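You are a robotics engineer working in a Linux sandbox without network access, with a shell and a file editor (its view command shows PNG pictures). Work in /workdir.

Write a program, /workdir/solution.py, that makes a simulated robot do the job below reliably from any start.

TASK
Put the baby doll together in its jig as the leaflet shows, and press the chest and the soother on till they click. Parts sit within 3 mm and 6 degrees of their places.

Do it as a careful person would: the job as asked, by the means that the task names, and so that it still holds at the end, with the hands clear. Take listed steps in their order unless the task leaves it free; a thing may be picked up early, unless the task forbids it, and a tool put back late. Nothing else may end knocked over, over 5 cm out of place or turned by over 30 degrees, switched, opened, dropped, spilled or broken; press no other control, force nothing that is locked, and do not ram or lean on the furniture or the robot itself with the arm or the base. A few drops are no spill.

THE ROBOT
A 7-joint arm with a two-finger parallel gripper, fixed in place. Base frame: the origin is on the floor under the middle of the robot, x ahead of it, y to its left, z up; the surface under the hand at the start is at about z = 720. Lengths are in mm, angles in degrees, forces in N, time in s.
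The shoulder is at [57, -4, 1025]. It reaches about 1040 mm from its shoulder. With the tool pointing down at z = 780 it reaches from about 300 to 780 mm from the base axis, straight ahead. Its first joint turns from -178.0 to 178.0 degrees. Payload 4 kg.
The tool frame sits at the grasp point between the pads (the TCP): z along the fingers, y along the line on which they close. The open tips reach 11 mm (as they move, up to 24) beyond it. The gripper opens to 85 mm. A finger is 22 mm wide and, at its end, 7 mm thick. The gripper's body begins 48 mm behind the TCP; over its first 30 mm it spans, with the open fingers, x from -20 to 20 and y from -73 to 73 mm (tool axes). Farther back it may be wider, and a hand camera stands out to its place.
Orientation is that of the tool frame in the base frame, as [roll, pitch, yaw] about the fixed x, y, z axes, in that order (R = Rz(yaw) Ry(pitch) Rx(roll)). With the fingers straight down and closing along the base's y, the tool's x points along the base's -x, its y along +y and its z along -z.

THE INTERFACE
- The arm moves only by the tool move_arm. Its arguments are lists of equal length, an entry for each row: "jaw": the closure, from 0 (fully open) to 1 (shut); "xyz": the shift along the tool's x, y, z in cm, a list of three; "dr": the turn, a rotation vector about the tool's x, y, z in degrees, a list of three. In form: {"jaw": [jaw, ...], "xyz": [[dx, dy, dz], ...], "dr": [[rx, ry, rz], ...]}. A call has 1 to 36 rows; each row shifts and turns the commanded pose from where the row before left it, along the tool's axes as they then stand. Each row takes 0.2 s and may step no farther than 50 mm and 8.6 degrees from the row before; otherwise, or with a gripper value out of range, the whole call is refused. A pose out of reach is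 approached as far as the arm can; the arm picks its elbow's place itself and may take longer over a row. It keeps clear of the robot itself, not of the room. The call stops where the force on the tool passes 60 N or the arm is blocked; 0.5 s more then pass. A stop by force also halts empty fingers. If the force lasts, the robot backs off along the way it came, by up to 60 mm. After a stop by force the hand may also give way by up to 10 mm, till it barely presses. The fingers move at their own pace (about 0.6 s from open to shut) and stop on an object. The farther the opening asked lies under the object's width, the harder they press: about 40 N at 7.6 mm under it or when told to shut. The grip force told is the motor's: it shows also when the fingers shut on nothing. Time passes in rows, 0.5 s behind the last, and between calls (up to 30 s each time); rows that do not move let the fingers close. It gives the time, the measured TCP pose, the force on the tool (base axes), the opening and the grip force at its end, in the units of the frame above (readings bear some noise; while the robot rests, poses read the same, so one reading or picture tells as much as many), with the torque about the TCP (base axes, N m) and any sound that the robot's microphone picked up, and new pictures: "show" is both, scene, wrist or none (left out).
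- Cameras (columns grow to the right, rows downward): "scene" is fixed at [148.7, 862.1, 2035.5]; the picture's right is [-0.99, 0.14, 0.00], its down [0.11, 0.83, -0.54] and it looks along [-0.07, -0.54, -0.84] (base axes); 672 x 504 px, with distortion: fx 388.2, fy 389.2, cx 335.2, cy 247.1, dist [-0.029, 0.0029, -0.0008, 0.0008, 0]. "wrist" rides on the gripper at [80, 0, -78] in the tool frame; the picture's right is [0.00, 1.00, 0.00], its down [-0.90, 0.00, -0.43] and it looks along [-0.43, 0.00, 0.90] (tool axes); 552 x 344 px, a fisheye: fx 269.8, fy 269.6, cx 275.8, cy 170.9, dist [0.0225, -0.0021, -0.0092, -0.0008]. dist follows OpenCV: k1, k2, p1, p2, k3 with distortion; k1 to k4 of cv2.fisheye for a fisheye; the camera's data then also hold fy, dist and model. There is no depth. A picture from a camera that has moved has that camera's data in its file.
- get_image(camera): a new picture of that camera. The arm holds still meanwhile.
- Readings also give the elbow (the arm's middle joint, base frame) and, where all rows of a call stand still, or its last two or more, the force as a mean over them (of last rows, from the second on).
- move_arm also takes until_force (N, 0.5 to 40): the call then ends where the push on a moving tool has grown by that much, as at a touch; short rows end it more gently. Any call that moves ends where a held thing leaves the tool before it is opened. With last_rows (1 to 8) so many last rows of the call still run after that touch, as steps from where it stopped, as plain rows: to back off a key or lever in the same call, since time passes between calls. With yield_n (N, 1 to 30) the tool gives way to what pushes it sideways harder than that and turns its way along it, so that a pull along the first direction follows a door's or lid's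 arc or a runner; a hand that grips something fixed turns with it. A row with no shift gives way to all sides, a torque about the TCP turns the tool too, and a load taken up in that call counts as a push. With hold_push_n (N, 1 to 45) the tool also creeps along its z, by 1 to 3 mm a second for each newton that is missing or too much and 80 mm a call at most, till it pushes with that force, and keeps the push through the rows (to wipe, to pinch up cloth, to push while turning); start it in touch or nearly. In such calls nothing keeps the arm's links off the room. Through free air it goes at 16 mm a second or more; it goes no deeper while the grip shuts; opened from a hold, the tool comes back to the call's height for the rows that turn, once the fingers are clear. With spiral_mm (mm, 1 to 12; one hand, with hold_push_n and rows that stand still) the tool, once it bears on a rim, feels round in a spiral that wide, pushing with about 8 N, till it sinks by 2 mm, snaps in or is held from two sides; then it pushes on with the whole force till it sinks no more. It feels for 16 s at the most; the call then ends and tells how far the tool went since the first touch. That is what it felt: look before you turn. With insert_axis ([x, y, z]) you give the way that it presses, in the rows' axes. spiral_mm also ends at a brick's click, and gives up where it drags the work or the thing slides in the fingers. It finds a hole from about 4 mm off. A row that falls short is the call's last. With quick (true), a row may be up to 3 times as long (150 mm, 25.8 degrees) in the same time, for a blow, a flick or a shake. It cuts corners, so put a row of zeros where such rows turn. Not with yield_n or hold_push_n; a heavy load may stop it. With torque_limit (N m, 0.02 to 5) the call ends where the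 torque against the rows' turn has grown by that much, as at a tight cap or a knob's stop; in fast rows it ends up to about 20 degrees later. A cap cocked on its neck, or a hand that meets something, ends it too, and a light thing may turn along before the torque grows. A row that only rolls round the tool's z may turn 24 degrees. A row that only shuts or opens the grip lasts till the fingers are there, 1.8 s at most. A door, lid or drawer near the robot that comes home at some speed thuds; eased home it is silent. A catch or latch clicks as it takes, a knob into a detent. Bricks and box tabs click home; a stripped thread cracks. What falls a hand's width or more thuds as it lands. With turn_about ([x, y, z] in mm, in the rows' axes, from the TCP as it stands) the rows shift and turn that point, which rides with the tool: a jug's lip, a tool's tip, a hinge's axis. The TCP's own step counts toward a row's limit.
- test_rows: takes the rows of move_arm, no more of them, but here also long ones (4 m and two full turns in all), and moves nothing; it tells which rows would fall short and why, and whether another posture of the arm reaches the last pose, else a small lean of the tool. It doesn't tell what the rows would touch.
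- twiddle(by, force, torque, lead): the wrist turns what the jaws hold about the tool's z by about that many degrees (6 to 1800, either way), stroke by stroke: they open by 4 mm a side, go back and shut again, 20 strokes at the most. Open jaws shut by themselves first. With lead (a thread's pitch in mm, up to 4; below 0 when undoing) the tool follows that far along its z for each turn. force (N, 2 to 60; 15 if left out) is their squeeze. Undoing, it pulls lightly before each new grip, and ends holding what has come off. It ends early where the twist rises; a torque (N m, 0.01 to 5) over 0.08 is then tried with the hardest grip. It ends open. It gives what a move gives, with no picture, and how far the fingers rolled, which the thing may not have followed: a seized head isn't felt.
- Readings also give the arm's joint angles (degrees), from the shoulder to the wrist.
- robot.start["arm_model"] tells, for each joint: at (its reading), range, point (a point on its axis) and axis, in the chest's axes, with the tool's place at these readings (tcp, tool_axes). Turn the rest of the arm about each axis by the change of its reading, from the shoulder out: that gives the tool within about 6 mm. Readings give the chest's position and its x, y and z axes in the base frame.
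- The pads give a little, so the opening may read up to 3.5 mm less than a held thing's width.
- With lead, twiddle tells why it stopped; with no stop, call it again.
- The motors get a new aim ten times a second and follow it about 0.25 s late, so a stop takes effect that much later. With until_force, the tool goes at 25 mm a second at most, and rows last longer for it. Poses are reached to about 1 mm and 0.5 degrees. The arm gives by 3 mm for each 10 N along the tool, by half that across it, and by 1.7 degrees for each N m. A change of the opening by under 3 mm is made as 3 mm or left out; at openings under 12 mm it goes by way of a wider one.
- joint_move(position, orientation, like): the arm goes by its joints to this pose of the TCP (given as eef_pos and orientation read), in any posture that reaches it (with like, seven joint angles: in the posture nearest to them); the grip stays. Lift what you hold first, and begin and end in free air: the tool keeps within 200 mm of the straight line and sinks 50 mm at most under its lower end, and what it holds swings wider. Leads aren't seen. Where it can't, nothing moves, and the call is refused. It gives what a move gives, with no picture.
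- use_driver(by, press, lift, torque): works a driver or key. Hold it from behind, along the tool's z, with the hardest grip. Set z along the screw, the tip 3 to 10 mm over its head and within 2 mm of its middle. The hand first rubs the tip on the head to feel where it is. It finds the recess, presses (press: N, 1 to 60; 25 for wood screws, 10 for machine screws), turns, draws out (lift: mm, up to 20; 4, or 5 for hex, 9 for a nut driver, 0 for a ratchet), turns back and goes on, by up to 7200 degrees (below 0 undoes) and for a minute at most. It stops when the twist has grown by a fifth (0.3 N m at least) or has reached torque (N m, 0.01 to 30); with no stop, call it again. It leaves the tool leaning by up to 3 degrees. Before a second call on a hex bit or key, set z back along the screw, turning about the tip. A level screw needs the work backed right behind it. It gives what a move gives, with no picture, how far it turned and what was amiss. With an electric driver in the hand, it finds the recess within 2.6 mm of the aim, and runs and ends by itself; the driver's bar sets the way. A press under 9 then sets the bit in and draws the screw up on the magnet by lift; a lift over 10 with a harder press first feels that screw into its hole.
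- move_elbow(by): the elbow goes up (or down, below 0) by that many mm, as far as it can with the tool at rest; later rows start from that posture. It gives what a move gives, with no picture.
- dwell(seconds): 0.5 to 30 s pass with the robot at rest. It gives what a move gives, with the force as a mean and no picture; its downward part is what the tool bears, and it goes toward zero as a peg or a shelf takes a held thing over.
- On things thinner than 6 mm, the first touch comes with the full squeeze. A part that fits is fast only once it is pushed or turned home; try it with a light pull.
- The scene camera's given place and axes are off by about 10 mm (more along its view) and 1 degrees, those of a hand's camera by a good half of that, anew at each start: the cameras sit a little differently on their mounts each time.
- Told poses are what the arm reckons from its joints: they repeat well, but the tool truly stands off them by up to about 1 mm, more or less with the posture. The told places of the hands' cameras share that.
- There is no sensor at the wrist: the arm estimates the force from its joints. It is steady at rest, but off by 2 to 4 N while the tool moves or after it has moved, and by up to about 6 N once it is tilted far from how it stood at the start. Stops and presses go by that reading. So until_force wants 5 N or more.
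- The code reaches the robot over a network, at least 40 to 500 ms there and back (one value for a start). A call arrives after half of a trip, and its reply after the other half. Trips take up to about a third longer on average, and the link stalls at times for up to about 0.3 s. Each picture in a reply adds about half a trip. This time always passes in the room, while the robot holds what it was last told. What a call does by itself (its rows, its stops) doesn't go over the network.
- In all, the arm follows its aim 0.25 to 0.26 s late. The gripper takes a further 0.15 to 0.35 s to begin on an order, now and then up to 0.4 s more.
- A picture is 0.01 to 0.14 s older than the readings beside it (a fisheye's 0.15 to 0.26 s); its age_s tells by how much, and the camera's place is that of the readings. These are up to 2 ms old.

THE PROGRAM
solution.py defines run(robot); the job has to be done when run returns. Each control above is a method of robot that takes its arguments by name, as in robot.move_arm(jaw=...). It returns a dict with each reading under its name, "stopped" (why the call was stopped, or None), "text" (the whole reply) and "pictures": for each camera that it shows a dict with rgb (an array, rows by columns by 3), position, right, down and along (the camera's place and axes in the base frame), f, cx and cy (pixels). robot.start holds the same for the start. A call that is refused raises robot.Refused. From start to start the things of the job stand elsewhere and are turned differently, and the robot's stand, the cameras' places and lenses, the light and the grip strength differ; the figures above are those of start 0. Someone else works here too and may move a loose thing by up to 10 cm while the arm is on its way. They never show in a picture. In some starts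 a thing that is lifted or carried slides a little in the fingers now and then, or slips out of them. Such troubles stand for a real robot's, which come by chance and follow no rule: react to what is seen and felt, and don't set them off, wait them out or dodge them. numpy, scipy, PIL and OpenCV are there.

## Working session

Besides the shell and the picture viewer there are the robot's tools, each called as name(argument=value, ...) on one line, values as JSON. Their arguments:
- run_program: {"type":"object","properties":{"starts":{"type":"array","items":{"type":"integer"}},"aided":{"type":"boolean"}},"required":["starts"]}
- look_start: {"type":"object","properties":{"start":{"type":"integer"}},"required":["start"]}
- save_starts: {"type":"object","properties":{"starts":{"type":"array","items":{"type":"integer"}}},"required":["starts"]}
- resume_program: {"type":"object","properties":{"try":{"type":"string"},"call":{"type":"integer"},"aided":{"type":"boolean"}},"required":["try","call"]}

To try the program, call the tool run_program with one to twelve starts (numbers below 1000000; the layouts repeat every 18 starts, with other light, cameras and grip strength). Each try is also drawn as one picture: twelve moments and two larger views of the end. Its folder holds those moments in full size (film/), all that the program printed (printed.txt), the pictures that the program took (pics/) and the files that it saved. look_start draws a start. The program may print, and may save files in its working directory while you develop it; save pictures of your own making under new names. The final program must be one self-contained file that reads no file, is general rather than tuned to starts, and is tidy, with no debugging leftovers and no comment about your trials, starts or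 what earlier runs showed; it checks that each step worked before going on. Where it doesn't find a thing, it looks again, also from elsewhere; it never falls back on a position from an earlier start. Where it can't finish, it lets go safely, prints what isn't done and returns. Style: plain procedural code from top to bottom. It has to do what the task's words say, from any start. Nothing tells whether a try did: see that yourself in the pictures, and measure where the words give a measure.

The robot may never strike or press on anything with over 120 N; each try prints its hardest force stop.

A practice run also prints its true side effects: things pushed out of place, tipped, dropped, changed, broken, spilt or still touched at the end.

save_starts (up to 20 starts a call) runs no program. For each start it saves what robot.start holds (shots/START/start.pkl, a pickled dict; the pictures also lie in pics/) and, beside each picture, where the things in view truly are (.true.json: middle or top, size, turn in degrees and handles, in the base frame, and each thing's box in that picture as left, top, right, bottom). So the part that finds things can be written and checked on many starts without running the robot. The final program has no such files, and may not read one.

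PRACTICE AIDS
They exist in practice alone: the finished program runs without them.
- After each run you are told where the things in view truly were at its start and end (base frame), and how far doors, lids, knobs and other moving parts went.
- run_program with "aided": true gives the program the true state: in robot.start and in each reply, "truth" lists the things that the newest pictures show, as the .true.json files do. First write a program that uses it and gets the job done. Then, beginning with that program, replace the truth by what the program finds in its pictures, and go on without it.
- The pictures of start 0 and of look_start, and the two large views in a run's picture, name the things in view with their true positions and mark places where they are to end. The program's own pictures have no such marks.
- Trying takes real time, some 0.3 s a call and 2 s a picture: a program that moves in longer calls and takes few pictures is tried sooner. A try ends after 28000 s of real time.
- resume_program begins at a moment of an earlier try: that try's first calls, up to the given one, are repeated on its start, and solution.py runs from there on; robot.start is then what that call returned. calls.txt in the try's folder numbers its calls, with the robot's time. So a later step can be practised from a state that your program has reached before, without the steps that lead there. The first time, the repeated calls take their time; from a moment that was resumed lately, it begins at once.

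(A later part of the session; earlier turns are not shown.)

```bash
cd /workdir && cat src/4_space.py src/5_looking.py src/6_finding.py
```

```text
# -------------------------------------------------------------- free space

UNSEEN_CELL, UNSEEN_COUNT, UNSEEN_TOP = 10.0, 120, 300.0


def plane(centre, count, cell):
    """A level, square grid of points with count cells on each side of the centre."""
    steps = np.arange(-count, count + 1) * cell
    return np.stack([*np.meshgrid(steps, steps), np.zeros((len(steps),) * 2)], -1) + centre


def from_above(thing, points):
    """The height of a body's upper side over these points, and its colour's index in PALETTE there."""
    eye = middle(thing) + (0, 0, 1e4)
    rays = unit(points.reshape(-1, 3) - eye)
    own_eye, own_rays = apply(inverse(thing.pose), eye), rays @ thing.pose[:3, :3]
    depth = np.array([depths(part, own_eye, own_rays) for part in thing.shape])
    colours = np.array([PALETTE.index(part.colour) for part in thing.shape])[depth.argmin(0)]
    heights = np.maximum(eye[2] + depth.min(0) * rays[:, 2], -1e3)
    return heights.reshape(points.shape[:-1]), (colours * (heights > -1e3)).reshape(points.shape[:-1])


def relief(thing, cell):
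    """A body from straight above: a grid of surface points and their colours."""
    grid = plane(middle(thing), int((RADIUS[thing.kind] + 12) / cell), cell)
    grid[..., 2], colours = from_above(thing, grid)
    return grid, colours


def ground_at(points, things):
    return np.maximum(np.max([from_above(thing, points)[0] for thing in things], axis=0), table_height())


@lru_cache(maxsize=60)
def crest(kind, pose):
    """Points on a body's upper side: dense along its edges, sparse between them."""
    grid, colours = relief(body(kind, np.reshape(pose, (4, 4))), 1.0)
    height = grid[..., 2].astype(np.float32)
    keep = height - cv2.erode(height, np.ones((3, 3))) > 2
    keep[::4, ::4] = True
    return grid[keep & (colours > 0)]


def obstacles(things):
    return np.vstack([crest(thing.kind, tuple(thing.pose.flat)) for thing in things])


def everything(but=None):
    return [world.jig] + [part for part in world.parts if part.known and part is not but]


def corners(shape, pose):
    return apply(pose, np.vstack([part.points for part in shape]))


def clearance(shape, pose, cloud, least=12.0):
    """The gap between the hand's shape and a cloud of obstacle points; negative where they overlap."""
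    local = apply(inverse(pose), cloud)
    local = local[(local[:, 2] < max(part.high[2] for part in shape) + least) & (abs(local[:, 1]) < 100)]
    for part in shape:
        near = local[((local > part.low - least) & (local < part.high + least)).all(1)]
        if len(near):
            least = min(least, (near @ part.planes[:, :3].T + part.planes[:, 3]).max(1).min())
    return least


def map_free_space():
    """Lower the map of unseen space wherever the new pictures show the table through it."""
    grid = plane((0, 0, table_height()), UNSEEN_COUNT, UNSEEN_CELL)
    for picture in world.pictures:
        if not picture.mapped:
            picture.mapped = True
            clear = (shares(picture)["table"] > 0.5) | (stencil(picture, everything(), 4) > 0)
            clear = cv2.erode(np.uint8(clear & ~hidden_by_hand(picture)), np.ones((3, 3)))
            for height in (0, 15, 35, 60, 90, 130, 180, 240):
                cells = world.unseen > height
                uv = project(picture, grid[cells] + (0, 0, height))
                cells[cells] = in_view(uv) & (sample(clear, uv, cv2.INTER_NEAREST) > 0)
                world.unseen[cells] = height


def cells_of(points):
    """The rows and columns of places in the map of unseen space."""
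    cells = np.clip(np.round(points[..., :2] / UNSEEN_CELL).astype(int) + UNSEEN_COUNT, 0, 2 * UNSEEN_COUNT)
    return cells[..., 1], cells[..., 0]


def terrain(but, ceiling):
    """For each cell of the map, how high known things stand there, or unseen ones up to a ceiling."""
    cloud, heights = obstacles(everything(but)), np.minimum(world.unseen, ceiling)
    np.maximum.at(heights, cells_of(cloud), cloud[:, 2] - table_height())
    return heights


def blind_share(pose, width):
    """The share of the hand's corners that come near space which has not been seen free."""
    points = np.vstack([apply(pose, part.points[::len(part.points) // 8]) for part in hand_shape(width)])
    around = points + 12 * np.vstack([np.eye(3)[:2], -np.eye(3)[:2]])[:, None]
    return np.mean(world.unseen[cells_of(around)] > points[:, 2] - table_height())


# ----------------------------------------------------------------- looking

def view_poses(eye, target, heading):
    """Tool poses with the camera at the eye that show the target well, each with a cost."""
    joints, now = joints_now(), heading_and_tilt(world.aim)[0]
    for side, lean in product(range(-180, 180, 15), (0, 12, 25, 38, -12)):
        pose = tool_pose((0, 0, 0), side, lean)
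        pose[:3, 3] = eye - apply(pose, world.mount[:3, 3])
        u, v = pixels(apply(inverse(pose @ world.mount), target)) - (world.lens["cx"], world.lens["cy"] - 25)
        if abs(u) < 130 and abs(v) < 75 and within_reach(pose):
            roll = wrap(side - azimuth(pose[:3, 3]))
            turn = abs(roll - joints[6]) / 3 if heading is None else abs(wrap(side - heading)) * 2
            yield (np.hypot(u / 2, v) + abs(lean) + turn + 2 * max(abs(roll) - 150, 0)
                   + abs(wrap(side - now)) / 10), pose


def look(target, offset, heading=None, blind=300):
    """Take a picture of the target from about this offset; None if the arm cannot get there."""
    map_free_space()
    cloud, hand = obstacles(everything()), hand_shape(85)
    for inward in range(0, 300, 40):
        eye = target + offset - inward * outward(target)
        options = [(cost + blind * blind_share(pose, 85), pose) for cost, pose in view_poses(eye, target, heading)
                   if corners(hand, pose)[:, 2].min() > table_height() + 35]
        options = [o for o in sorted(options, key=lambda o: o[0]) if clearance(hand, o[1], cloud) >= 12]
        for _, pose in options[:12]:
            joints = next(ways_of_standing(pose), None)
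            if joints is not None:
                if travel(pose, joints, 85):
                    return take_picture()
                break
    return None


def edge_lines(image, faint):
    """For each pixel the direction of the edge there, as the cosine and sine of twice its angle."""
    image = cv2.GaussianBlur(np.float32(image), (0, 0), 0.7)
    dx, dy = (np.atleast_3d(cv2.Sobel(image, -1, k, 1 - k, scale=0.125)) for k in (1, 0))
    lines = np.dstack([(dx * dx - dy * dy).sum(-1), 2 * (dx * dy).sum(-1)])
    return lines / (np.linalg.norm(lines, axis=-1, keepdims=True) + faint)


def overhead_map(pictures, layers, grid):
    """Merge layers of the pictures and their edges on a level grid, trusting near, steep views the most."""
    total, weights = 0, 1e-4
    for picture, layer in zip(pictures, layers):
        offsets = camera_of(picture)[:3, 3] - grid
        uv = project(picture, grid)
        weight = (offsets[..., 2] / np.linalg.norm(offsets, axis=-1)) ** 8 * (200 / offsets[..., 2]) ** 2
        weight *= in_view(uv) & (sample(np.uint8(hidden_by_hand(picture)), uv, cv2.INTER_NEAREST) == 0)
        flat = np.dstack([sample(layer, uv), edge_lines(sample(picture.image, uv), 30)])
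        total, weights = total + flat * weight[..., None], weights + weight[..., None]
    return cv2.split(np.float32(total / weights))


def rotated(image, yaw):
    size = len(image)
    return cv2.warpAffine(np.float32(image), cv2.getRotationMatrix2D((size // 2,) * 2, -yaw, 1), (size, size))


def correlate(layer, mask):
    return cv2.filter2D(layer, -1, mask, borderType=cv2.BORDER_CONSTANT)


def match(maps, masks, yaw, edges=None):
    """For each place, how well masks of a body's colours, and the first one's edge, agree with the maps."""
    terms = [correlate(layer, rotated(mask, yaw) / mask.sum()) for layer, mask in zip(maps, masks)]
    if edges is not None:
        lines = edge_lines(rotated(masks[0], yaw), 0.1)
        lines /= np.linalg.norm(lines, axis=-1).sum()
        terms += [correlate(edges[0], lines[..., 0]) + correlate(edges[1], lines[..., 1])] * 2
    return np.prod(np.maximum(terms, 0.02), axis=0) ** (1 / len(terms))


def surround(inside, cell):
    distance = cv2.distanceTransform(np.uint8(~inside), cv2.DIST_L2, 3) * cell
    return (distance > 3.5) & (distance < 11)


def find_jig(pictures):
    """Place the jig where the pictures agree best with it; gives that agreement."""
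    grid = plane((0, 0, table_height() + 10), 250, 4.0)
    colours = relief(body("jig", frame()), 4.0)[1]
    names = ("wood", "pad", "table")
    maps = overhead_map(pictures, [np.dstack([shares(p)[n] for n in names]) for p in pictures], grid)
    masks = [colours == PALETTE.index("wood"), colours == PALETTE.index("pad"), surround(colours > 0, 4.0)]
    yaws = range(0, 360, 5)
    scores = np.array([match(maps, masks, yaw) for yaw in yaws])
    turn, row, column = np.unravel_index(scores.argmax(), scores.shape)
    world.jig.pose = frame((*grid[row, column, :2], table_height()), (0, 0, yaws[turn])) @ frame(MIDDLE["jig"] * (-1, -1, 0))
    return scores.max()


def locate_jig():
    """Find the jig, and from views all round it the true seat of the camera."""
    for bearing in (0, -30, 30, -60, 60):
        target = apply(frame(turn=(0, 0, bearing)), (640, 0, table_height()))
        look(target, (0, 0, 400) - 60 * outward(target), blind=0)
        if find_jig(world.pictures) < 0.5:
            continue
        fit(world.jig, world.pictures[-1:], (20, 20, 0.1, 0.01, 0.01, 5), spans=(12, 8, 4))
        centre, views = middle(world.jig), []
        for side, away, height in ((0, 20, 290), (70, 110, 230), (140, 30, 200), (-70, 30, 200), (-140, 120, 230)):
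            heading = azimuth(centre) + side
            views.append(look(centre, apply(frame(turn=(0, 0, heading)), (away, 0, height)), heading, blind=0))
        if calibrate([view for view in views if view], (20, 16, 12, 8, 5, 3, 2, 2)) > 0.45:
            for picture in world.pictures:
                picture.mapped, picture.hand = False, None
            world.unseen[:] = UNSEEN_TOP
            return True
    return False


def views_round(point, offsets, blind=300):
    """Pictures of a point from offsets given as (out, to the side, up) as the robot sees it."""
    axes = np.array((outward(point), np.cross(Z_AXIS, outward(point)), Z_AXIS))
    return [view for view in (look(point, offset @ axes, blind=blind) for offset in offsets) if view]


def survey(spots):
    """Pictures from above of spots, given as (out, to the side) from the jig."""
    centre = middle(world.jig)
    axes = np.array((outward(centre), np.cross(Z_AXIS, outward(centre))))
    return [view for spot in spots for view in views_round(centre + spot @ axes, [(0, 0, 290)], blind=0)]


# ----------------------------------------------------------- finding parts

# Turns that lay a part on the other sides on which it can come to rest.
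ROLLS = [(angle, 0, 0) for angle in range(30, 360, 30)]
OTHER_SIDES = {"back": [(180, 0, 0)], "chest": [(180, 0, 0)], "head": ROLLS,
               "right leg": ROLLS, "left leg": ROLLS, "right arm": [(180, 0, 0)], "left arm": [(180, 0, 0)],
               "weight": [(0, 90, 0)], "drum": [(0, 90, 0)], "soother": [(0, 45, 0), (0, 98, 0), (0, 180, 0)]}
SURVEYS = (((-150, -270), (60, -290), (-170, 0), (-150, 280), (60, 200), (60, 390)),
           ((20, 0), (0, -150), (-80, -450), (-280, -150), (-280, 150), (-80, 470), (-30, 150)))
CLOSE_VIEWS = ((0, 55, 165), (0, -55, 165))
SLANT_VIEWS = ((-90, 0, 155),)
WIDE_VIEWS = ((-50, 110, 240), (40, 0, 240), (-50, -110, 240))
JIG_BEVEL = 0.5
SOUGHT = ("green", "skin", "red", "pink", "steel", "lips")
SEEN_AS = np.array([{"ring": "green", "mirror": "steel", "cream": "steel"}.get(name, name) for name in PALETTE])


def evidence(picture):
    """For each pixel, how well it suits each colour sought, if nothing known explains it, and the ground."""
    share, drawn = shares(picture), stencil(picture, everything(), 1)
    pads, light = np.float32(drawn == PALETTE.index("pad")) * share["pad"], picture.image[..., 1] + 1
    bare_pad = (pads > 0) & (abs(cv2.blur(light * pads, (41, 41)) / (cv2.blur(pads, (41, 41)) + 1e-3) / light - 1) < 0.13)
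    layers = [share[c] * np.where((SEEN_AS == c)[drawn], 0.25, np.where(bare_pad, 0.05, 1)) for c in SOUGHT]
    return np.float32(np.dstack(layers + [np.maximum(share["table"] + share["wood"], drawn > 0)]))


@lru_cache(maxsize=None)
def template(kind, side, cell):
    """A part on one of its sides from above: its pose, its top's height and masks for its colours."""
    pose = frame(turn=side) @ frame(-MIDDLE[kind])
    pose = raised(pose, -apply(pose, POINTS[kind])[:, 2].min())
    grid, colours = relief(body(kind, pose), cell)
    names = SEEN_AS[colours]
    masks = {k: names == name for k, name in enumerate(SOUGHT) if np.sum(names == name) > 4}
    masks[len(SOUGHT)] = surround(colours > 0, cell)
    return pose, np.median(grid[colours > 0, 2]), masks


def candidates(kind, side, grid, map_at, grounds, count):
    """Poses at which the template of a part on one of its sides agrees best with the maps."""
    pose, height, masks = template(kind, side, grid[0, 1, 0] - grid[0, 0, 0])
    yaws = [0] if kind in ROUND and side[1] % 180 == 0 else range(0, 360, 15 if kind in ROUND else 10)
    scores = np.array([[match([maps[k] for k in masks], list(masks.values()), yaw,
                              maps[-2:] if kind in ROUND else None) for yaw in yaws]
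                       for maps in (map_at(6 * round((ground + height) / 6)) for ground in grounds)])
    for _ in range(count):
        level, turn, row, column = np.unravel_index(scores.argmax(), scores.shape)
        yield scores.max(), frame(grid[row, column] + (0, 0, grounds[level]), (0, 0, yaws[turn])) @ pose
        near = np.linalg.norm(grid - grid[row, column], axis=-1) < RADIUS[kind]
        alike = abs(wrap(np.subtract(yaws, yaws[turn]))) < 45
        scores[np.ix_(range(len(grounds)), alike, near.any(1), near.any(0))] = 0


def best_views(pictures, point, count):
    """The pictures that show a point from nearest and steepest."""
    def merit(picture):
        offset, uv = camera_of(picture)[:3, 3] - point, project(picture, point)
        free = in_view(uv, 25) and not hidden_by_hand(picture)[int(uv[1]), int(uv[0])]
        return free * offset[2] ** 3 / np.linalg.norm(offset) ** 4
    return [picture for picture in sorted(pictures, key=merit)[-count:] if merit(picture) > 0]


def colour_credit(part, pictures):
    """How well the pictures have a part's colours where it is thought to be, from 0 to 1."""
    likes = {}
    for picture in pictures:
        drawn = stencil(picture, [part]) * ~hidden_by_hand(picture)
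        for index in set(drawn.flat) - {0}:
            colour = SEEN_AS[index]
            like = likeness(hue_of(picture.image[drawn == index]), colour)
            likes.setdefault(colour, []).extend(np.maximum(like, 0.5 * (PALETTE[index] == "mirror")))
    weights = [len(values) ** 0.3 for values in likes.values()]
    return np.average([np.mean(values) for values in likes.values()], weights=weights) if likes else 0.0


def slack_for(part, shift, height, tilt, yaw):
    return shift, shift, height, tilt, tilt, 0.01 if part.kind in ROUND else yaw


def judge(part, pictures):
    """Fit a candidate to the pictures and tell how well they bear it out, from 0 to 1."""
    views = best_views(pictures, middle(part), 4)
    if not views:
        return 0.0
    edges = fit(part, views, slack_for(part, 6, 4, 0.3, 10), everything(), (10, 6, 3), part.pose[:3, :3], 3.0)
    if part.kind != "weight" or tilt_of(part.pose) > 30:
        edges = fit(part, views, slack_for(part, 4, 4, 8, 8), everything(), (5, 3, 2), part.pose[:3, :3], 3.0)
    return edges * colour_credit(part, views) * min(0.5 + 0.2 * len(views), 1)


def afloat_or_buried(part):
    centre, bottom = middle(part), corners(part.shape, part.pose)[:, 2].min()
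    ground = ground_at(plane(centre, 2, RADIUS[part.kind] / 2), everything())
    return ground[2, 2] > centre[2] or not table_height() - 5 < bottom < ground.max() + 18


def search(parts, pictures, centre, reach, any_side):
    """Seek these parts round a place and set the poses of those that are found; tells whether all are."""
    for part in parts:
        part.known = part.level = False
    for is_round, cell, grounds in ((False, 3.0, (0, 18, 36)), (True, 1.5, (0, 6, 12, 18, 24, 36, 48))):
        wanted = [part for part in parts if (part.kind in ROUND) == is_round]
        if not wanted or not pictures:
            continue
        grid = plane((*centre[:2], table_height()), int(reach / cell), cell)
        layers = [evidence(picture) for picture in pictures]
        map_at = lru_cache(maxsize=None)(lambda height: overhead_map(pictures, layers, grid + (0, 0, height)))
        grounds = [ground for ground in grounds if ground < 13 or any_side and reach < 250]
        guesses = [(0.7, body(part.kind, part.pose)) for part in wanted]
        for kind in sorted({part.kind for part in wanted}):
            for side in [(0, 0, 0)] + OTHER_SIDES[kind] * any_side:
                found = candidates(kind, side, grid, map_at, grounds, 6 if kind in ("weight", "back") else 3)
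                guesses += [(score, body(kind, pose)) for score, pose in found if score > 0.45]
        credits = [(score ** 0.5 * judge(guess, pictures) * (0.88 if tilt_of(guess.pose) > 25 else 1), guess)
                   for score, guess in guesses if not afloat_or_buried(guess)]
        for credit, guess in sorted(credits, key=lambda pair: -pair[0]):
            part = next((part for part in wanted if part.kind == guess.kind and not part.known), None)
            apart = all(np.linalg.norm(middle(other) - middle(guess)) > 12 for other in everything()[1:])
            if part and credit > 0.3 and apart and not afloat_or_buried(guess):
                part.pose, part.known = guess.pose, True
    return all(part.known for part in parts)


def find_parts(earlier=()):
    """Survey the table for the parts whose places are not known; tells whether all are found."""
    pictures = list(earlier)
    for spots in SURVEYS:
        pictures += survey(spots)
        if earlier:
            calibrate(pictures, (4, 3, 2))
        for any_side in (False, True):
            if search([part for part in world.parts if not part.known], pictures, middle(world.jig), 480, any_side):
                return True
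    return False


def forget(part):
    """A part is no longer where it was thought to be, and may be anywhere near there."""
    part.known = part.level = part.placed = False
    map_free_space()
    near = np.linalg.norm((plane((0, 0, 0), UNSEEN_COUNT, UNSEEN_CELL) - middle(part))[..., :2], axis=-1) < 130
    world.unseen[near] = np.maximum(world.unseen[near], 35)


def flip(part):
    part.pose = part.pose @ turned(frame(), (180, 0, 0), MIDDLE[part.kind])


def set_level(part, height, views):
    """Stand a part upright at a height, and fit only its place and heading to the views."""
    part.pose = turned(part.pose, turn_between(part.pose[:3, 2], Z_AXIS), middle(part))
    part.pose[2, 3] = height
    return fit(part, views, slack_for(part, 2, 0.02, 0.01, 2), everything(), (4, 2.5, 2))


def shown_in(part, picture):
    """Whether a picture bears out the part's outline, as far as that is in view."""
    gaps = find_edges(picture, *outline(part, picture, everything(), 2.0), 2.5)
    return len(gaps) < 12 or np.mean(abs(gaps) < 1.5) > 0.35


def refit(part, views):
    """Fit a part closely to some views, level if it stands on flat ground; tells whether they agree."""
    if not views:
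        return False
    upright = tilt_of(part.pose) < 20
    tilt = 0.3 if upright and part.kind == "weight" else 5
    share = fit(part, views, slack_for(part, 4, 4, tilt, 5), everything(), axes=part.pose[:3, :3])
    points = POINTS[part.kind]
    ground = ground_at(apply(part.pose, points[points[:, 2] < points[:, 2].min() + 2]), everything(but=part))
    height = np.percentile(ground, 90)
    part.level = (not part.placed and tilt_of(part.pose) < 8 and np.mean(abs(ground - height) < 0.3) > 0.7
                  and abs(middle(part)[2] - MIDDLE[part.kind][2] - height) < 3.5)
    if part.level:
        share = set_level(part, height + JIG_BEVEL * (height > table_height()), views)
    return share > (0.6 if part.level else 0.5) and all(shown_in(part, view) for view in views)


def hole_contrast(drum, picture):
    """How much darker the ring of holes is than the rest of the drum's top."""
    top = (0, 0, 2 * MIDDLE["drum"][2])
    holes, plain = (lathe(top, Z_AXIS, *((0, radius) for radius in radii)) for radii in ((5.8, 6.8), (3.2, 9.6)))
    red = [sample(picture.image, project(picture, apply(drum.pose, ring)))[:, 0].mean() for ring in (holes, plain)]
    return 1 - red[0] / red[1]


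def tell_ends(part, views):
    """Settle which end of a cylinder is its top: either for a weight, that with the holes for the drum."""
    if part.pose[:3, 2] @ (Z_AXIS - 0.5 * outward(middle(part))) < 0:
        flip(part)
    if part.kind == "drum":
        if tilt_of(part.pose) > 30:
            views = views + [look(middle(part), 130 * part.pose[:3, 2] + (0, 0, 120))]
            views = [max(filter(None, views), key=lambda v: unit(camera_of(v)[:3, 3] - middle(part)) @ part.pose[:3, 2])]
        if np.mean([hole_contrast(part, view) for view in views]) < 0.05:
            flip(part)
            part.level = False


def examine(part):
    """Settle a part's pose from close by, seeking it if it has moved; tells whether it is found."""
    for _ in range(4):
        centre = middle(part)
        views = world.views = views_round(centre, CLOSE_VIEWS)
        if not (part.known and refit(part, views) and (part.level or part.placed)):
            views += views_round(centre, SLANT_VIEWS)
            if not search([part], views, centre, 130, True):
                forget(part)
                if not search([part], views_round(centre, WIDE_VIEWS), centre, 240, True):
                    find_parts()
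                if not part.known:
                    return False
                continue
            if np.linalg.norm((middle(part) - centre)[:2]) > 40 or not refit(part, views):
                continue
        if part.kind in ("weight", "drum"):
            tell_ends(part, views)
        return True
    return False


def loose_parts(but=None):
    return [part for part in everything(but)[1:] if not part.placed]


def moved_parts(views, but):
    """Loose parts that these views should show, and do not."""
    def gone(part):
        near = [view for view in best_views(views, middle(part), 3)
                if np.linalg.norm(camera_of(view)[:3, 3] - middle(part)) < 280]
        return near and max(colour_credit(part, [view]) for view in near) < 0.35
    return [part for part in loose_parts(but) if gone(part)]


def still_there(part, picture):
    before = middle(part)
    share = fit(part, [picture], slack_for(part, 2, 0.02, 0.01, 2), everything(), (5, 3, 2))
    return share > 0.4 and np.linalg.norm(middle(part) - before) < 3
```

```bash
cd /workdir && cat src/7_planning.py
```

```text
# ---------------------------------------------------------------- planning

def mirrored_grips(grips):
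    return [((x, -y, z), -heading, *rest) for (x, y, z), heading, *rest in grips]


# A point between the pads, the direction along them, the part's width there, a cost,
# and whether the part is round about that direction.
LEG_GRIPS = [((37, -7.7, 10.7), -25, 22.5, 0, True), ((42, -9.8, 10.4), -25, 22, 1, True),
             ((60, -11.4, 9), 8.4, 18.5, 8, True),
             *(((80, -10, 23), heading, 14.8, 10, False) for heading in (45, 90, 135))]
ARM_GRIPS = [((0.3, -21.5, 9), 94, 18.4, 0, True), ((3, -24.2, 8.5), 0, 48.4, 10, False)]
GRIPS = {
    "back": [((2, 0, 17), 0, 57.6, 0, False), ((2, 0, 9), 0, 57.6, 3, False), ((0, 0, 17), 90, 75.6, 9, False)],
    "chest": [((5, 0, 10), 0, 57.4, 0, False), ((5, 0, 4), 0, 57.4, 6, False), ((0, 0, 10), 90, 75.4, 12, False)],
    "weight": [((0, 0, 23), 0, 16, 0, False), ((0, 0, 13), 0, 16, 4, False)],
    "drum": [((0, 0, 23), 0, 25.8, 0, False), ((0, 0, 13), 0, 25.8, 4, False)],
    "soother": [((0, 0, 14), 0, 12, 0, False)],
    "head": [((-45, 0, 28), 0, 58, 0, True), ((-50, 0, 28), 0, 58, 2, True),
             ((-44, 0, 28), 35, 57, 10, False), ((-44, 0, 28), -35, 57, 10, False)],
    "right leg": LEG_GRIPS, "left leg": mirrored_grips(LEG_GRIPS),
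    "right arm": ARM_GRIPS, "left arm": mirrored_grips(ARM_GRIPS),
}
FLOORS = (-99, 2.5, 5, 8, 12, 17, 20.5, 22)
HOVER, OPEN_BY, RELEASE_BY, STEEPEST = 60, 11, 6, 62
RELEASE_TILTS = np.array([frame(turn=(roll, 0, 0)) @ tool_pose((0, 0, 0), 0, lean)
                          for roll in range(-36, 37, 12) for lean in range(-60, 61, 12)])
DIRECTIONS = np.vstack([-Z_AXIS, ball((0, 0, 0), 1, 1500)])


def tilt_cost(tool):
    return 0.5 * (np.degrees(np.arccos(np.clip(-tool[..., 2, 2], -1, 1))) / 9) ** 1.7


def on_end(part):
    """Whether a round part stands on an end, so that it can be taken from any side."""
    return part.kind in ROUND and abs(part.pose[2, 2]) > 0.93


def pad_places(part, approach, width):
    """Tool poses for an approach to a point, with costs: the pads reach past the point as far as
    the ground allows, and each of the floors in the part's own frame."""
    slide, depth = np.meshgrid(np.arange(-10, 10.1), np.arange(1, 11.1, 0.5))
    costs = 45 / np.sqrt((12 - abs(slide)) * (depth + 1)) - 3.75

    def lowest(pose):
        x, y, z, height = pose[2]
        return height + x * slide - 11 * abs(x) - abs(y) * (width + OPEN_BY + 15) / 2 + z * depth

    above = lowest(part.pose @ approach) - apply(part.pose, POINTS[part.kind])[:, 2].min()
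    level, best = lowest(approach), set()
    sides = (True, slide > 4, slide < -4) if part.kind in ROUND and approach[2, 2] < -0.95 else (True,)
    for margin, floor, side in product((1.5, 6), FLOORS, sides):
        allowed = (above >= margin) & (level >= floor) & side
        if allowed.any():
            best.add(np.where(allowed, costs, np.inf).argmin())
    return [(approach @ frame((slide.flat[k], 0, depth.flat[k] - tip_reach(width))), costs.flat[k]) for k in best]


def grips(part):
    """Ways to hold a part as it lies: the tool's pose in the part's frame, the width and a cost."""
    for contact, heading, width, cost, rod in GRIPS[part.kind]:
        rolls = range(-84, 96, 12) if rod and tilt_of(part.pose) > 10 else (0,)
        for roll, side, lean in product(rolls, (0,) if on_end(part) else (0, 180), range(-180, 180, 12)):
            approach = frame(contact, (0, 0, heading)) @ frame(turn=(roll, 0, 0)) @ tool_pose((0, 0, 0), side, lean)
            tool = part.pose @ approach
            if angle_between(tool[:3, 2], -Z_AXIS) < STEEPEST and abs(tool[2, 1]) < 0.6:
                for grip, extra in pad_places(part, approach, width):
                    yield grip, width, cost + extra + 15 * tool[2, 1] ** 2 + tilt_cost(tool)


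def backed_off(pose, distance=HOVER):
    return pose @ frame((0, 0, -distance))


def hand_cost(pose, opening, cloud):
    """How tight or doubtful a place is for the hand; infinite where it cannot go."""
    opening = min(round(opening), 85)
    hand = hand_shape(opening)
    if not within_reach(pose) or corners(hand, pose)[:, 2].min() < table_height() + 0.8:
        return np.inf
    gap = clearance(hand, pose, cloud, 6.0)
    if gap < 0.5:
        return np.inf
    roll = abs(wrap(heading_and_tilt(pose)[0] - azimuth(pose[:3, 3])))
    return 12 / (gap + 0.3) + 200 * blind_share(pose, opening) + max(roll - 150, 0) / 5


def pick_option(pose, width, cloud):
    """The cost of reaching round a part, the pose and the opening: narrower where there is little room."""
    opening = min(width + OPEN_BY, 85)
    cost = hand_cost(pose, opening, cloud)
    return (cost, pose, opening) if cost < 12 else min(
        (cost, pose, opening), (5 + hand_cost(pose, width + RELEASE_BY, cloud), pose, width + RELEASE_BY),
        key=lambda option: option[0])


def spins(pose, free):
    return [pose @ frame(turn=(0, 0, spin)) for spin in (range(0, 360, 15) if free else (0,))]


def filled(points, count):
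    """The points, and more of them in between."""
    few = points[::max(len(points) // count, 1)]
    return np.vstack([points, ((few[:, None] + few) / 2).reshape(-1, 3)])


def carry_path(hold, start, end, joints):
    """A path close over the terrain for the hand with a part in it, up to a pose above the end; or None."""
    ground = cv2.dilate(terrain(hold.part, 35), np.ones((3, 3))) + table_height()
    width, best = round(hold.width), (0.12, None)
    points = np.vstack([filled(apply(hold.pose, POINTS[hold.part.kind]), 20)]
                       + [filled(part.points, 8) for part in hand_shape(width)])
    for laps, margin, detour in product(laps_between(joints, start, end), (11, 40, 80), (0, 90)):
        across = [start] + line(start, end, laps, step=16)
        index = np.arange(len(across))
        bulge = np.minimum(detour, 16 * np.minimum(index, index[::-1]))
        across = [shifted(pose, -inward * outward(pose[:3, 3])) for pose, inward in zip(across, bulge)]
        lifts = [(ground[cells_of(cloud)] - cloud[:, 2]).max() + margin
                 for cloud in (apply(pose, points) for pose in across)]
        heights = np.maximum(lifts, 8 + 16 * (index == index[-1])) + [pose[2, 3] for pose in across]
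        heights = (heights - 8 * np.maximum(abs(index[:, None] - index) - 1, 0)).max(1)
        across = [drawn_in(raised(pose, height - pose[2, 3])) for pose, height in zip(across, heights)]
        blind = max(blind_share(pose, width) for pose in across)
        path = line(start, across[0], step=10) + across
        if blind < best[0] - 0.01 and follow(joints, path + line(across[-1], end), room=4) is not None:
            best = blind, path
            if blind < 0.02:
                break
    return best[1]


def free_spots(part, count=5):
    """Places on clear table, well within reach, where a part can be set down; each with a cost."""
    grid = plane((0, 0, table_height()), UNSEEN_COUNT, UNSEEN_CELL)
    taken = (terrain(part, 0) > 0) | (world.unseen > 15)
    room = cv2.distanceTransform(np.uint8(~taken), cv2.DIST_L2, 5) * UNSEEN_CELL - RADIUS[part.kind]
    radius = np.linalg.norm((grid - world.arm.points[0])[..., :2], axis=-1)
    way = np.linalg.norm(grid - middle(part), axis=-1) + np.linalg.norm(grid - middle(world.jig), axis=-1) / 2
    cost = way / 60 + np.maximum(65 - room, 0) / 5 + np.maximum(abs(radius - 560) - 90, 0) / 8 + 100 * (room < 18)
    for _ in range(count):
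        spot = grid[np.unravel_index(cost.argmin(), cost.shape)]
        yield cost.min(), spot
        cost[np.linalg.norm(grid - spot, axis=-1) < 70] = np.inf


@lru_cache(maxsize=None)
def landing_costs(kind):
    """For each of the DIRECTIONS that may point down when a part is let go, how badly it then settles."""
    volumes = [ConvexHull(part.points).volume for part in SHAPES[kind]]
    centre = np.average([part.points.mean(0) for part in SHAPES[kind]], 0, volumes)
    height, cosines = (DIRECTIONS @ (POINTS[kind] - centre).T).max(1), DIRECTIONS @ DIRECTIONS.T
    rest = np.where(cosines > np.cos(np.radians(11)), height, np.inf).argmin(1)
    for _ in range(7):
        rest = rest[rest]
    tilt = np.degrees(np.arccos(-DIRECTIONS[:, 2]))
    tilt = np.minimum(tilt, 180 - tilt) if kind == "weight" else tilt
    near = cosines > np.cos(np.radians(14))
    return 0.5 * (near @ tilt[rest]) / near.sum(1) + 0.6 * tilt


def table_releases(part, grip, width, spots):
    """The best tilts at which to set a part down so that it ends upright: a cost, and tool poses with costs."""
    held, downs = inverse(grip), -RELEASE_TILTS[:, 2, :3]
    under = (downs @ apply(held, POINTS[part.kind]).T).max(1)
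    drop = np.maximum((downs @ corners(hand_shape(min(round(width + RELEASE_BY), 85)), frame()).T).max(1) + 1.5 - under, 0)
    costs = landing_costs(part.kind)[(downs @ held[:3, :3] @ DIRECTIONS.T).argmax(1)] + tilt_cost(RELEASE_TILTS) + 2 * drop

    def poses(k):
        for (cost, spot), heading in product(spots, range(0, 360, 30)):
            tool = frame(turn=(0, 0, heading)) @ RELEASE_TILTS[k]
            yield cost, shifted(tool, spot - apply(tool @ held, MIDDLE[part.kind]) * (1, 1, 0) + (0, 0, under[k] + drop[k]))

    return [(costs[k], poses(k)) for k in np.argsort(costs)[:3]]


def doll_releases(part, grip, goal):
    return [(tilt_cost(goal @ grip), ((0, pose @ grip) for pose in spins(goal, part.kind in ROUND)))]


def turn_cost(start, end):
    return abs(wrap(heading_and_tilt(start)[0] - heading_and_tilt(end)[0])) / 90


def cheapest(pairs, count):
    return sorted((pair for pair in pairs if pair[0] < np.inf), key=lambda pair: pair[0])[:count]


def plan_transfer(part, goal=None, limit=np.inf):
    """The best way to take a part to its goal, or else to clear table; None if there is none."""
    map_free_space()
    all_round, others = obstacles(everything()), obstacles(everything(but=part))
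    if part.kind in ROUND and not on_end(part):
        part.pose = part.pose @ frame(turn=(0, 0, np.degrees(np.arctan2(part.pose[2, 1], part.pose[2, 0]))))
    spots, options = list(free_spots(part)), []
    ways = [(cost + extra, grip, width, poses) for grip, width, cost in grips(part) for extra, poses in
            (table_releases(part, grip, width, spots) if goal is None else doll_releases(part, grip, goal))]
    for cost, grip, width, poses in cheapest(ways, 2000):
        if cost + 4 > limit or len(options) > 60 and cost - 4 > min(option[0] for option in options):
            break
        picks = cheapest((pick_option(pose @ grip, width, all_round) for pose in spins(part.pose, on_end(part))), 10)
        places = cheapest(((extra + hand_cost(pose, width + RELEASE_BY, others), pose)
                           for extra, pose in (poses if picks else ())), 10)
        options += cheapest(((cost + first + second + turn_cost(pick, place), pick, place, grip, width, opening)
                             for (first, pick, opening), (second, place) in product(picks, places)), 15)
    for cost, pick, place, grip, width, opening in cheapest(options, 80):
        hold = SimpleNamespace(part=part, pose=inverse(grip), width=width)
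        for joints in ways_of_standing(backed_off(pick)) if cost < limit else ():
            at_pick = follow(joints, line(backed_off(pick), pick))
            if at_pick is not None and carry_path(hold, pick, place, at_pick):
                part.pose = pick @ hold.pose
                return SimpleNamespace(cost=cost, hold=hold, opening=opening, joints=joints, goal=place @ hold.pose)
    return None
```

```bash
cd /workdir && cat src/8_handling.py src/9_run.py
```

```text
# ---------------------------------------------------------------- handling

# How far above its place a part is sure to have entered, and its play there along x and y.
FITS = {"back": (1.9, (1.2, 1.2)), "weight": (4.3, (0.5, 0.5)), "drum": (4.3, (0.5, 0.5)),
        "right leg": (3.5, (1.5, 0.7)), "left leg": (3.5, (1.5, 0.7)), "head": (3.5, (1.5, 0.7)),
        "right arm": (3.5, (0.7, 1.5)), "left arm": (3.5, (0.7, 1.5)),
        "chest": (5, (0.7, 0.7)), "soother": (2.8, (0.7, 0.7))}
POCKET_DEPTH, HARDEST_PUSH = 7.1, 48


def holding():
    return world.reply["width"] > 85 * (1 - world.jaw) + 4


def tool_for(hold, pose):
    return pose @ inverse(hold.pose)


def pick_up(plan):
    """Grip a part as planned; tells whether it is in the fingers."""
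    hold, part, opening = plan.hold, plan.hold.part, plan.opening
    if not travel(backed_off(tool_for(hold, part.pose)), plan.joints, opening):
        return False
    set_opening(opening)
    if not still_there(part, take_picture()):
        return False
    pick = tool_for(hold, part.pose)
    if move(backed_off(pick, 38), step=12) and move(pick, step=3, until_force=7):
        set_opening(max(hold.width - 14, 0))
        if holding() and abs(world.reply["width"] - hold.width) < 6:
            planned, hold.pose = hold.pose, inverse(tool_now()) @ part.pose
            hold.pose[1, 3] += (apply(planned, MIDDLE[part.kind]) - apply(hold.pose, MIDDLE[part.kind]))[1]
            return True
        set_opening(opening)
    part.known = False
    move(backed_off(world.aim), step=12)
    return False


def carry(hold, goal):
    """Take the held part to a pose above its goal; tells whether it got there."""
    path = carry_path(hold, world.aim, tool_for(hold, goal), joints_now())
    return (path is not None and send(path) and move(raised(tool_for(hold, goal), 24), step=8) and holding()
            and np.linalg.norm((tool_now() - world.aim)[:3, 3]) < 6)


def see_in_hand(hold, picture):
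    """Find how the part sits in the fingers, where it may have slid; tells whether it is seen there."""
    part, results = hold.part, []
    roll = 0.01 if part.kind in ROUND else 2
    for slack, spans, bonus in (((1, 1, 0.03, 0.05, 0.05, roll), (7, 4, 2.5, 2), 0.1),
                                ((3, 0.7, 3, 0.5, 6, roll), (12, 8, 5, 3, 2, 2), 0)):
        part.pose = picture.tool @ hold.pose
        results.append((fit(part, [picture], slack, everything(), spans, picture.tool[:3, :3]) + bonus, part.pose))
    share, part.pose = max(results, key=lambda result: result[0])
    if share > 0.5:
        hold.pose = inverse(picture.tool) @ part.pose
    return share > 0.5


def lower(place):
    """Go down to a pose and on until the tool touches; gives where it then is, from that pose."""
    if move(raised(place, 10.5), step=2.5, until_force=6):
        move(raised(place, -5), step=1.0, until_force=5)
    return (tool_now() - place)[:3, 3]


def push_home():
    """From a touch, push straight down with growing force until it clicks; then ease off."""
    touch, idle = tool_now(), np.array(world.reply["wrist_force"])
    jacobian = forward(joints_now())[1]
    give = jacobian[:3] @ jacobian[2]
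    for _ in range(26):
        force, drift = world.reply["wrist_force"] - idle, (tool_now() - touch)[:3, 3]
        if world.clicked or force[2] > HARDEST_PUSH or drift[2] < -7:
            break
        step = -2 * give / give[2] * (0.6, 0.6, 1) + (0.3 * force - 0.7 * drift) * (1, 1, 0)
        if not send([shifted(world.aim, step)], rest=1):
            break
    move(tool_now(), step=3)
    return world.clicked


def insert(hold, goal, ray):
    """Lower a part into its place. While it lands on the rim, lift it and try the likeliest spot left.

    The picture's ray tells the way in which the part's place is least sure."""
    kind, place = hold.part.kind, tool_for(hold, goal)
    entered, play = FITS[kind]
    slant = (ray @ goal[:3, :2]) / abs(ray[2])
    along = unit(slant)
    spots = plane((0, 0, 0), 15, 0.2).reshape(-1, 3)[:, :2]
    fits = np.linalg.norm((spots[:, None] - spots) / play, axis=-1) < 1
    untried, centre, bias, highest = np.ones(len(spots)), np.zeros(2), np.zeros(2), -np.inf
    for _ in range(9 if kind in ("weight", "drum") else 4):
        spread = np.hypot((spots - centre) @ along / 0.8, (spots - centre) @ (-along[1], along[0]) / 0.45)
        spot = spots[(fits @ (untried / (1 + spread ** 2 / 6) ** 4)).argmax()]
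        aim = shifted(place, goal[:3, :2] @ (spot - bias))
        move(raised(aim, 15), step=5)
        reached = (lower(aim) + (aim - place)[:3, 3]) @ goal[:3, :3]
        if not holding() or reached[2] > 14:
            break
        if reached[2] < max(entered, highest - 4) and (kind != "soother" or push_home()):
            return True
        highest = max(highest, reached[2])
        if kind in ("weight", "drum"):
            centre = -0.7 * np.clip(highest - POCKET_DEPTH, -3, 3) * slant
        untried[np.linalg.norm((spots - reached[:2]) / play, axis=1) < 1] *= 0.2
        bias += 0.4 * (reached[:2] - spot)
        move(raised(world.aim, 3), step=3)
    return False


def seat(hold, goal):
    """Put the held part into its place, sighting it against the body that takes it; tells whether it is in."""
    part, taker = hold.part, hold.part.taker
    place = inverse(taker.pose) @ goal
    for _ in range(3 if part.kind in ROUND else 2):
        if not (holding() and move(raised(tool_for(hold, taker.pose @ place), 24), step=8)):
            return False
        picture = take_picture()
        if not see_in_hand(hold, picture):
            return False
        fit(taker, [picture], slack_for(taker, 2, 0.02, 0.01, 2), everything(), (5, 3, 2, 2))
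        goal = taker.pose @ place
        if insert(hold, goal, unit(middle(part) - camera_of(picture)[:3, 3])):
            return True
    return part.kind not in ROUND and holding() and lower(tool_for(hold, goal))[2] < 10


def set_down(hold):
    """Lower the held part onto clear table if that can be reached, else onto what is under it."""
    hold.part.pose = tool_now() @ hold.pose
    cloud = obstacles(everything(but=hold.part))
    releases = table_releases(hold.part, inverse(hold.pose), hold.width, list(free_spots(hold.part)))
    places = [(cost + extra + hand_cost(pose, hold.width + RELEASE_BY, cloud) + turn_cost(world.aim, pose), pose)
              for cost, poses in releases for extra, pose in poses]
    for _, place in cheapest(places, 20):
        if carry(hold, place @ hold.pose):
            lower(place)
            return
        if not holding():
            return
    move(raised(world.aim, table_height() - world.aim[2, 3]), step=3, until_force=6)


def let_go(hold):
    """Open the fingers and draw them clear. If the part has slipped out, it has to be sought."""
    hold.part.pose = tool_now() @ hold.pose
    hold.part.level = False
    if holding():
        set_opening(world.reply["width"] + RELEASE_BY)
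        move(backed_off(world.aim, 16), step=4)
        move(backed_off(world.aim, HOVER - 16), step=20)
    else:
        forget(hold.part)
        move(drawn_in(raised(world.aim, HOVER)), step=12)
    world.hold = None


def transfer(plan, into_doll):
    """Pick a part up and put it down as planned; tells whether all went so."""
    if not pick_up(plan):
        return False
    hold = world.hold = plan.hold
    world.clicked = False
    done = carry(hold, plan.goal) and (not into_doll or seat(hold, plan.goal))
    if not done:
        send([], rest=3)
        if holding():
            set_down(hold)
    elif not into_doll:
        lower(tool_for(hold, plan.goal))
    done = done and holding()
    let_go(hold)
    return done


def touch_top(part, poses):
    """Bring the shut finger tips down on a part in the best of these poses; tells whether they got there."""
    cloud = obstacles(everything(but=part))
    costs = [hand_cost(pose, 0, cloud) + tilt_cost(pose) + turn_cost(world.aim, pose) for pose in poses]
    for _, pose in cheapest(zip(costs, poses), 24):
        joints = next(ways_of_standing(raised(pose, 25)), None)
        if joints is not None and travel(raised(pose, 25), joints, 0):
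            set_opening(0)
            lower(pose)
            return True
    return False


def press(part):
    """Push a part down with the shut finger tips until it clicks."""
    top = apply(part.pose, (0, 0, POINTS[part.kind][:, 2].max()))
    if touch_top(part, [raised(tool_pose(top, heading), tip_reach(0)) for heading in range(0, 360, 15)]):
        push_home()
        move(raised(world.aim, HOVER), step=10)


def draw_nearer(part):
    """Slide a part that is too far off to be gripped towards the robot, under the finger tips."""
    surface = obstacles([part])
    top = surface[(surface[:, 2] - np.linalg.norm((surface - middle(part))[:, :2], axis=1)).argmax()]
    poses = [tool_pose(top, azimuth(top), lean) @ frame((11, 0, -tip_reach(0))) for lean in (24, 36, 48, 60)]
    if touch_top(part, poses):
        move(raised(world.aim, -2.5))
        move(shifted(world.aim, -80 * outward(top)), step=5)
        move(raised(world.aim, HOVER), step=10)
        part.pose = shifted(part.pose, -80 * outward(top))
        forget(part)


# ------------------------------------------------------------------ the job

# The leaflet's steps: the part, what takes it, and its place in the frame of that.
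STEPS = (("back", "jig", (0, 0, 12.6)),
         ("weight", "back", (15.2, 11.3, 3.5)), ("weight", "back", (15.2, -11.3, 3.5)),
         ("drum", "back", (-12.2, 0, 3.5)),
         ("right leg", "back", (31.1, -14, 3)), ("left leg", "back", (31.1, 14, 3)),
         ("right arm", "back", (-21.75, -22, 6)), ("left arm", "back", (-21.75, 22, 6)),
         ("head", "back", (-31.1, 0, -6.3)), ("chest", "back", (0, 0, 19.7)),
         ("soother", "head", (-25.5, 0, 51.5)))
PRESSED = ("chest", "soother")


def begin(robot):
    start = robot.start
    world.robot, world.reply, world.aim, world.jaw = robot, start, tool_of(start), 0.0
    world.arm, world.lens, world.mount = read_arm(start), start["pictures"]["wrist"], told_mount(start)
    world.gains, world.clicked, world.hold = white_balance(world.lens["rgb"]), False, None
    world.unseen = np.full((2 * UNSEEN_COUNT + 1,) * 2, UNSEEN_TOP)
    world.jig, world.parts, world.pictures = body("jig", frame((0, 0, 720))), [], []
    for kind, taker, place in STEPS:
        part = body(kind, frame())
        part.taker, part.place = next(p for p in [world.jig] + world.parts if p.kind == taker), frame(place)
        world.parts.append(part)
    keep_picture(start)


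def goal_of(part):
    return part.taker.pose @ part.place


def in_place(part, shift=2.5, turn=5.0, proud=0.0):
    """Whether a part sits in its place; one that is yet to be pressed home may stand proud of it."""
    error = inverse(goal_of(part)) @ part.pose
    x, y, z = apply(error, MIDDLE[part.kind]) - MIDDLE[part.kind]
    return (np.linalg.norm((x, y, z - np.clip(z, 0, proud))) < shift
            and (tilt_of(error) if part.kind in ROUND else np.linalg.norm(turn_of(error))) < turn)


def gap_between(one, other):
    """The level distance between two bodies."""
    return cKDTree(obstacles([one])[:, :2]).query(obstacles([other])[:, :2])[0].min()


def inspect(part):
    """Examine a part, and follow up the loose ones that are seen to have moved; tells whether it is found."""
    found, views = examine(part), world.views
    for other in moved_parts(views, part):
        forget(other)
        examine(other)
    world.views = views
    return found


def set_aside(part):
    """Move a part to clear table; tells whether that worked."""
    plan = inspect(part) and plan_transfer(part)
    return bool(plan) and transfer(plan, False) and inspect(part)


def advance(part, limit):
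    """Make one move towards seating a part: clear its place, put it in, or set it down to grip it anew."""
    target = body(part.kind, goal_of(part))
    near = sorted(loose_parts(but=part), key=lambda other: gap_between(other, target))
    if near and gap_between(near[0], target) < 20:
        set_aside(near[0])
        return
    if part.kind == "soother":
        plan = plan_transfer(part, target.pose, limit + 30)
    else:
        ready = part.level if part.kind in ROUND else tilt_of(part.pose) < 15
        plan = ready and plan_transfer(part, target.pose, limit)
    if plan:
        part.placed = transfer(plan, True)
    elif part.set_down and part.level and near and gap_between(near[0], target) < 60:
        set_aside(near[0])
    else:
        plan = plan_transfer(part)
        if plan:
            part.set_down = transfer(plan, False)
        elif not within_reach(tool_pose(middle(part), 0)):
            draw_nearer(part)
        elif near:
            set_aside(min(near, key=lambda other: gap_between(other, part)))


def put_in(part):
    """Go on until a part is seen in its place, and has clicked if it is to; tells whether it is."""
    part.set_down, reseated, world.clicked = False, 0, False
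    for attempt in range(14):
        if not inspect(part):
            return False
        must_press = part.kind in PRESSED and not world.clicked
        if part.kind in PRESSED and world.clicked and in_place(part, 4, 15):
            part.placed = True
        else:
            lenient = 1 + 0.2 * min(reseated, 2)
            reseated += part.placed
            part.placed = in_place(part, 2.5 * lenient, 5 * lenient, 3 * must_press)
        if not part.placed:
            advance(part, 30 + 6 * attempt)
        elif must_press and reseated < 4:
            press(part)
        else:
            return not must_press
    return False


def check_inside(parts):
    """Look the parts in the back over, and seat anew those that have shifted; tells whether all sit."""
    back = parts[0]
    views = views_round(middle(back), CLOSE_VIEWS)
    if views:
        set_level(back, goal_of(back)[2, 3], views)
    return all(refit(part, views) and in_place(part) or put_in(part) for part in parts[1:])


def assemble():
    """Do the leaflet's steps; gives what is not done, or None."""
    if not locate_jig():
        return "the jig was not found"
    find_parts(world.pictures[1:])
    for step, part in enumerate(world.parts):
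        if part.kind == "chest" and not check_inside(world.parts[:step]):
            return "a part in the back is out of its place, so the chest and the soother are not on"
        if not put_in(part):
            return "not in place: " + ", ".join(other.kind for other in world.parts[step:])
        if part.kind == "back":
            set_level(part, goal_of(part)[2, 3], world.views)
    return None


def run(robot):
    begin(robot)
    try:
        problem = assemble()
    except robot.Refused as refusal:
        problem = f"the robot refused a move ({refusal})"
        world.aim = tool_now()
        if world.hold:
            set_down(world.hold)
            let_go(world.hold)
    move(overhead(world.aim))
    print(f"Not done: {problem}." if problem else "The doll is together; the chest and the soother have clicked.")
```

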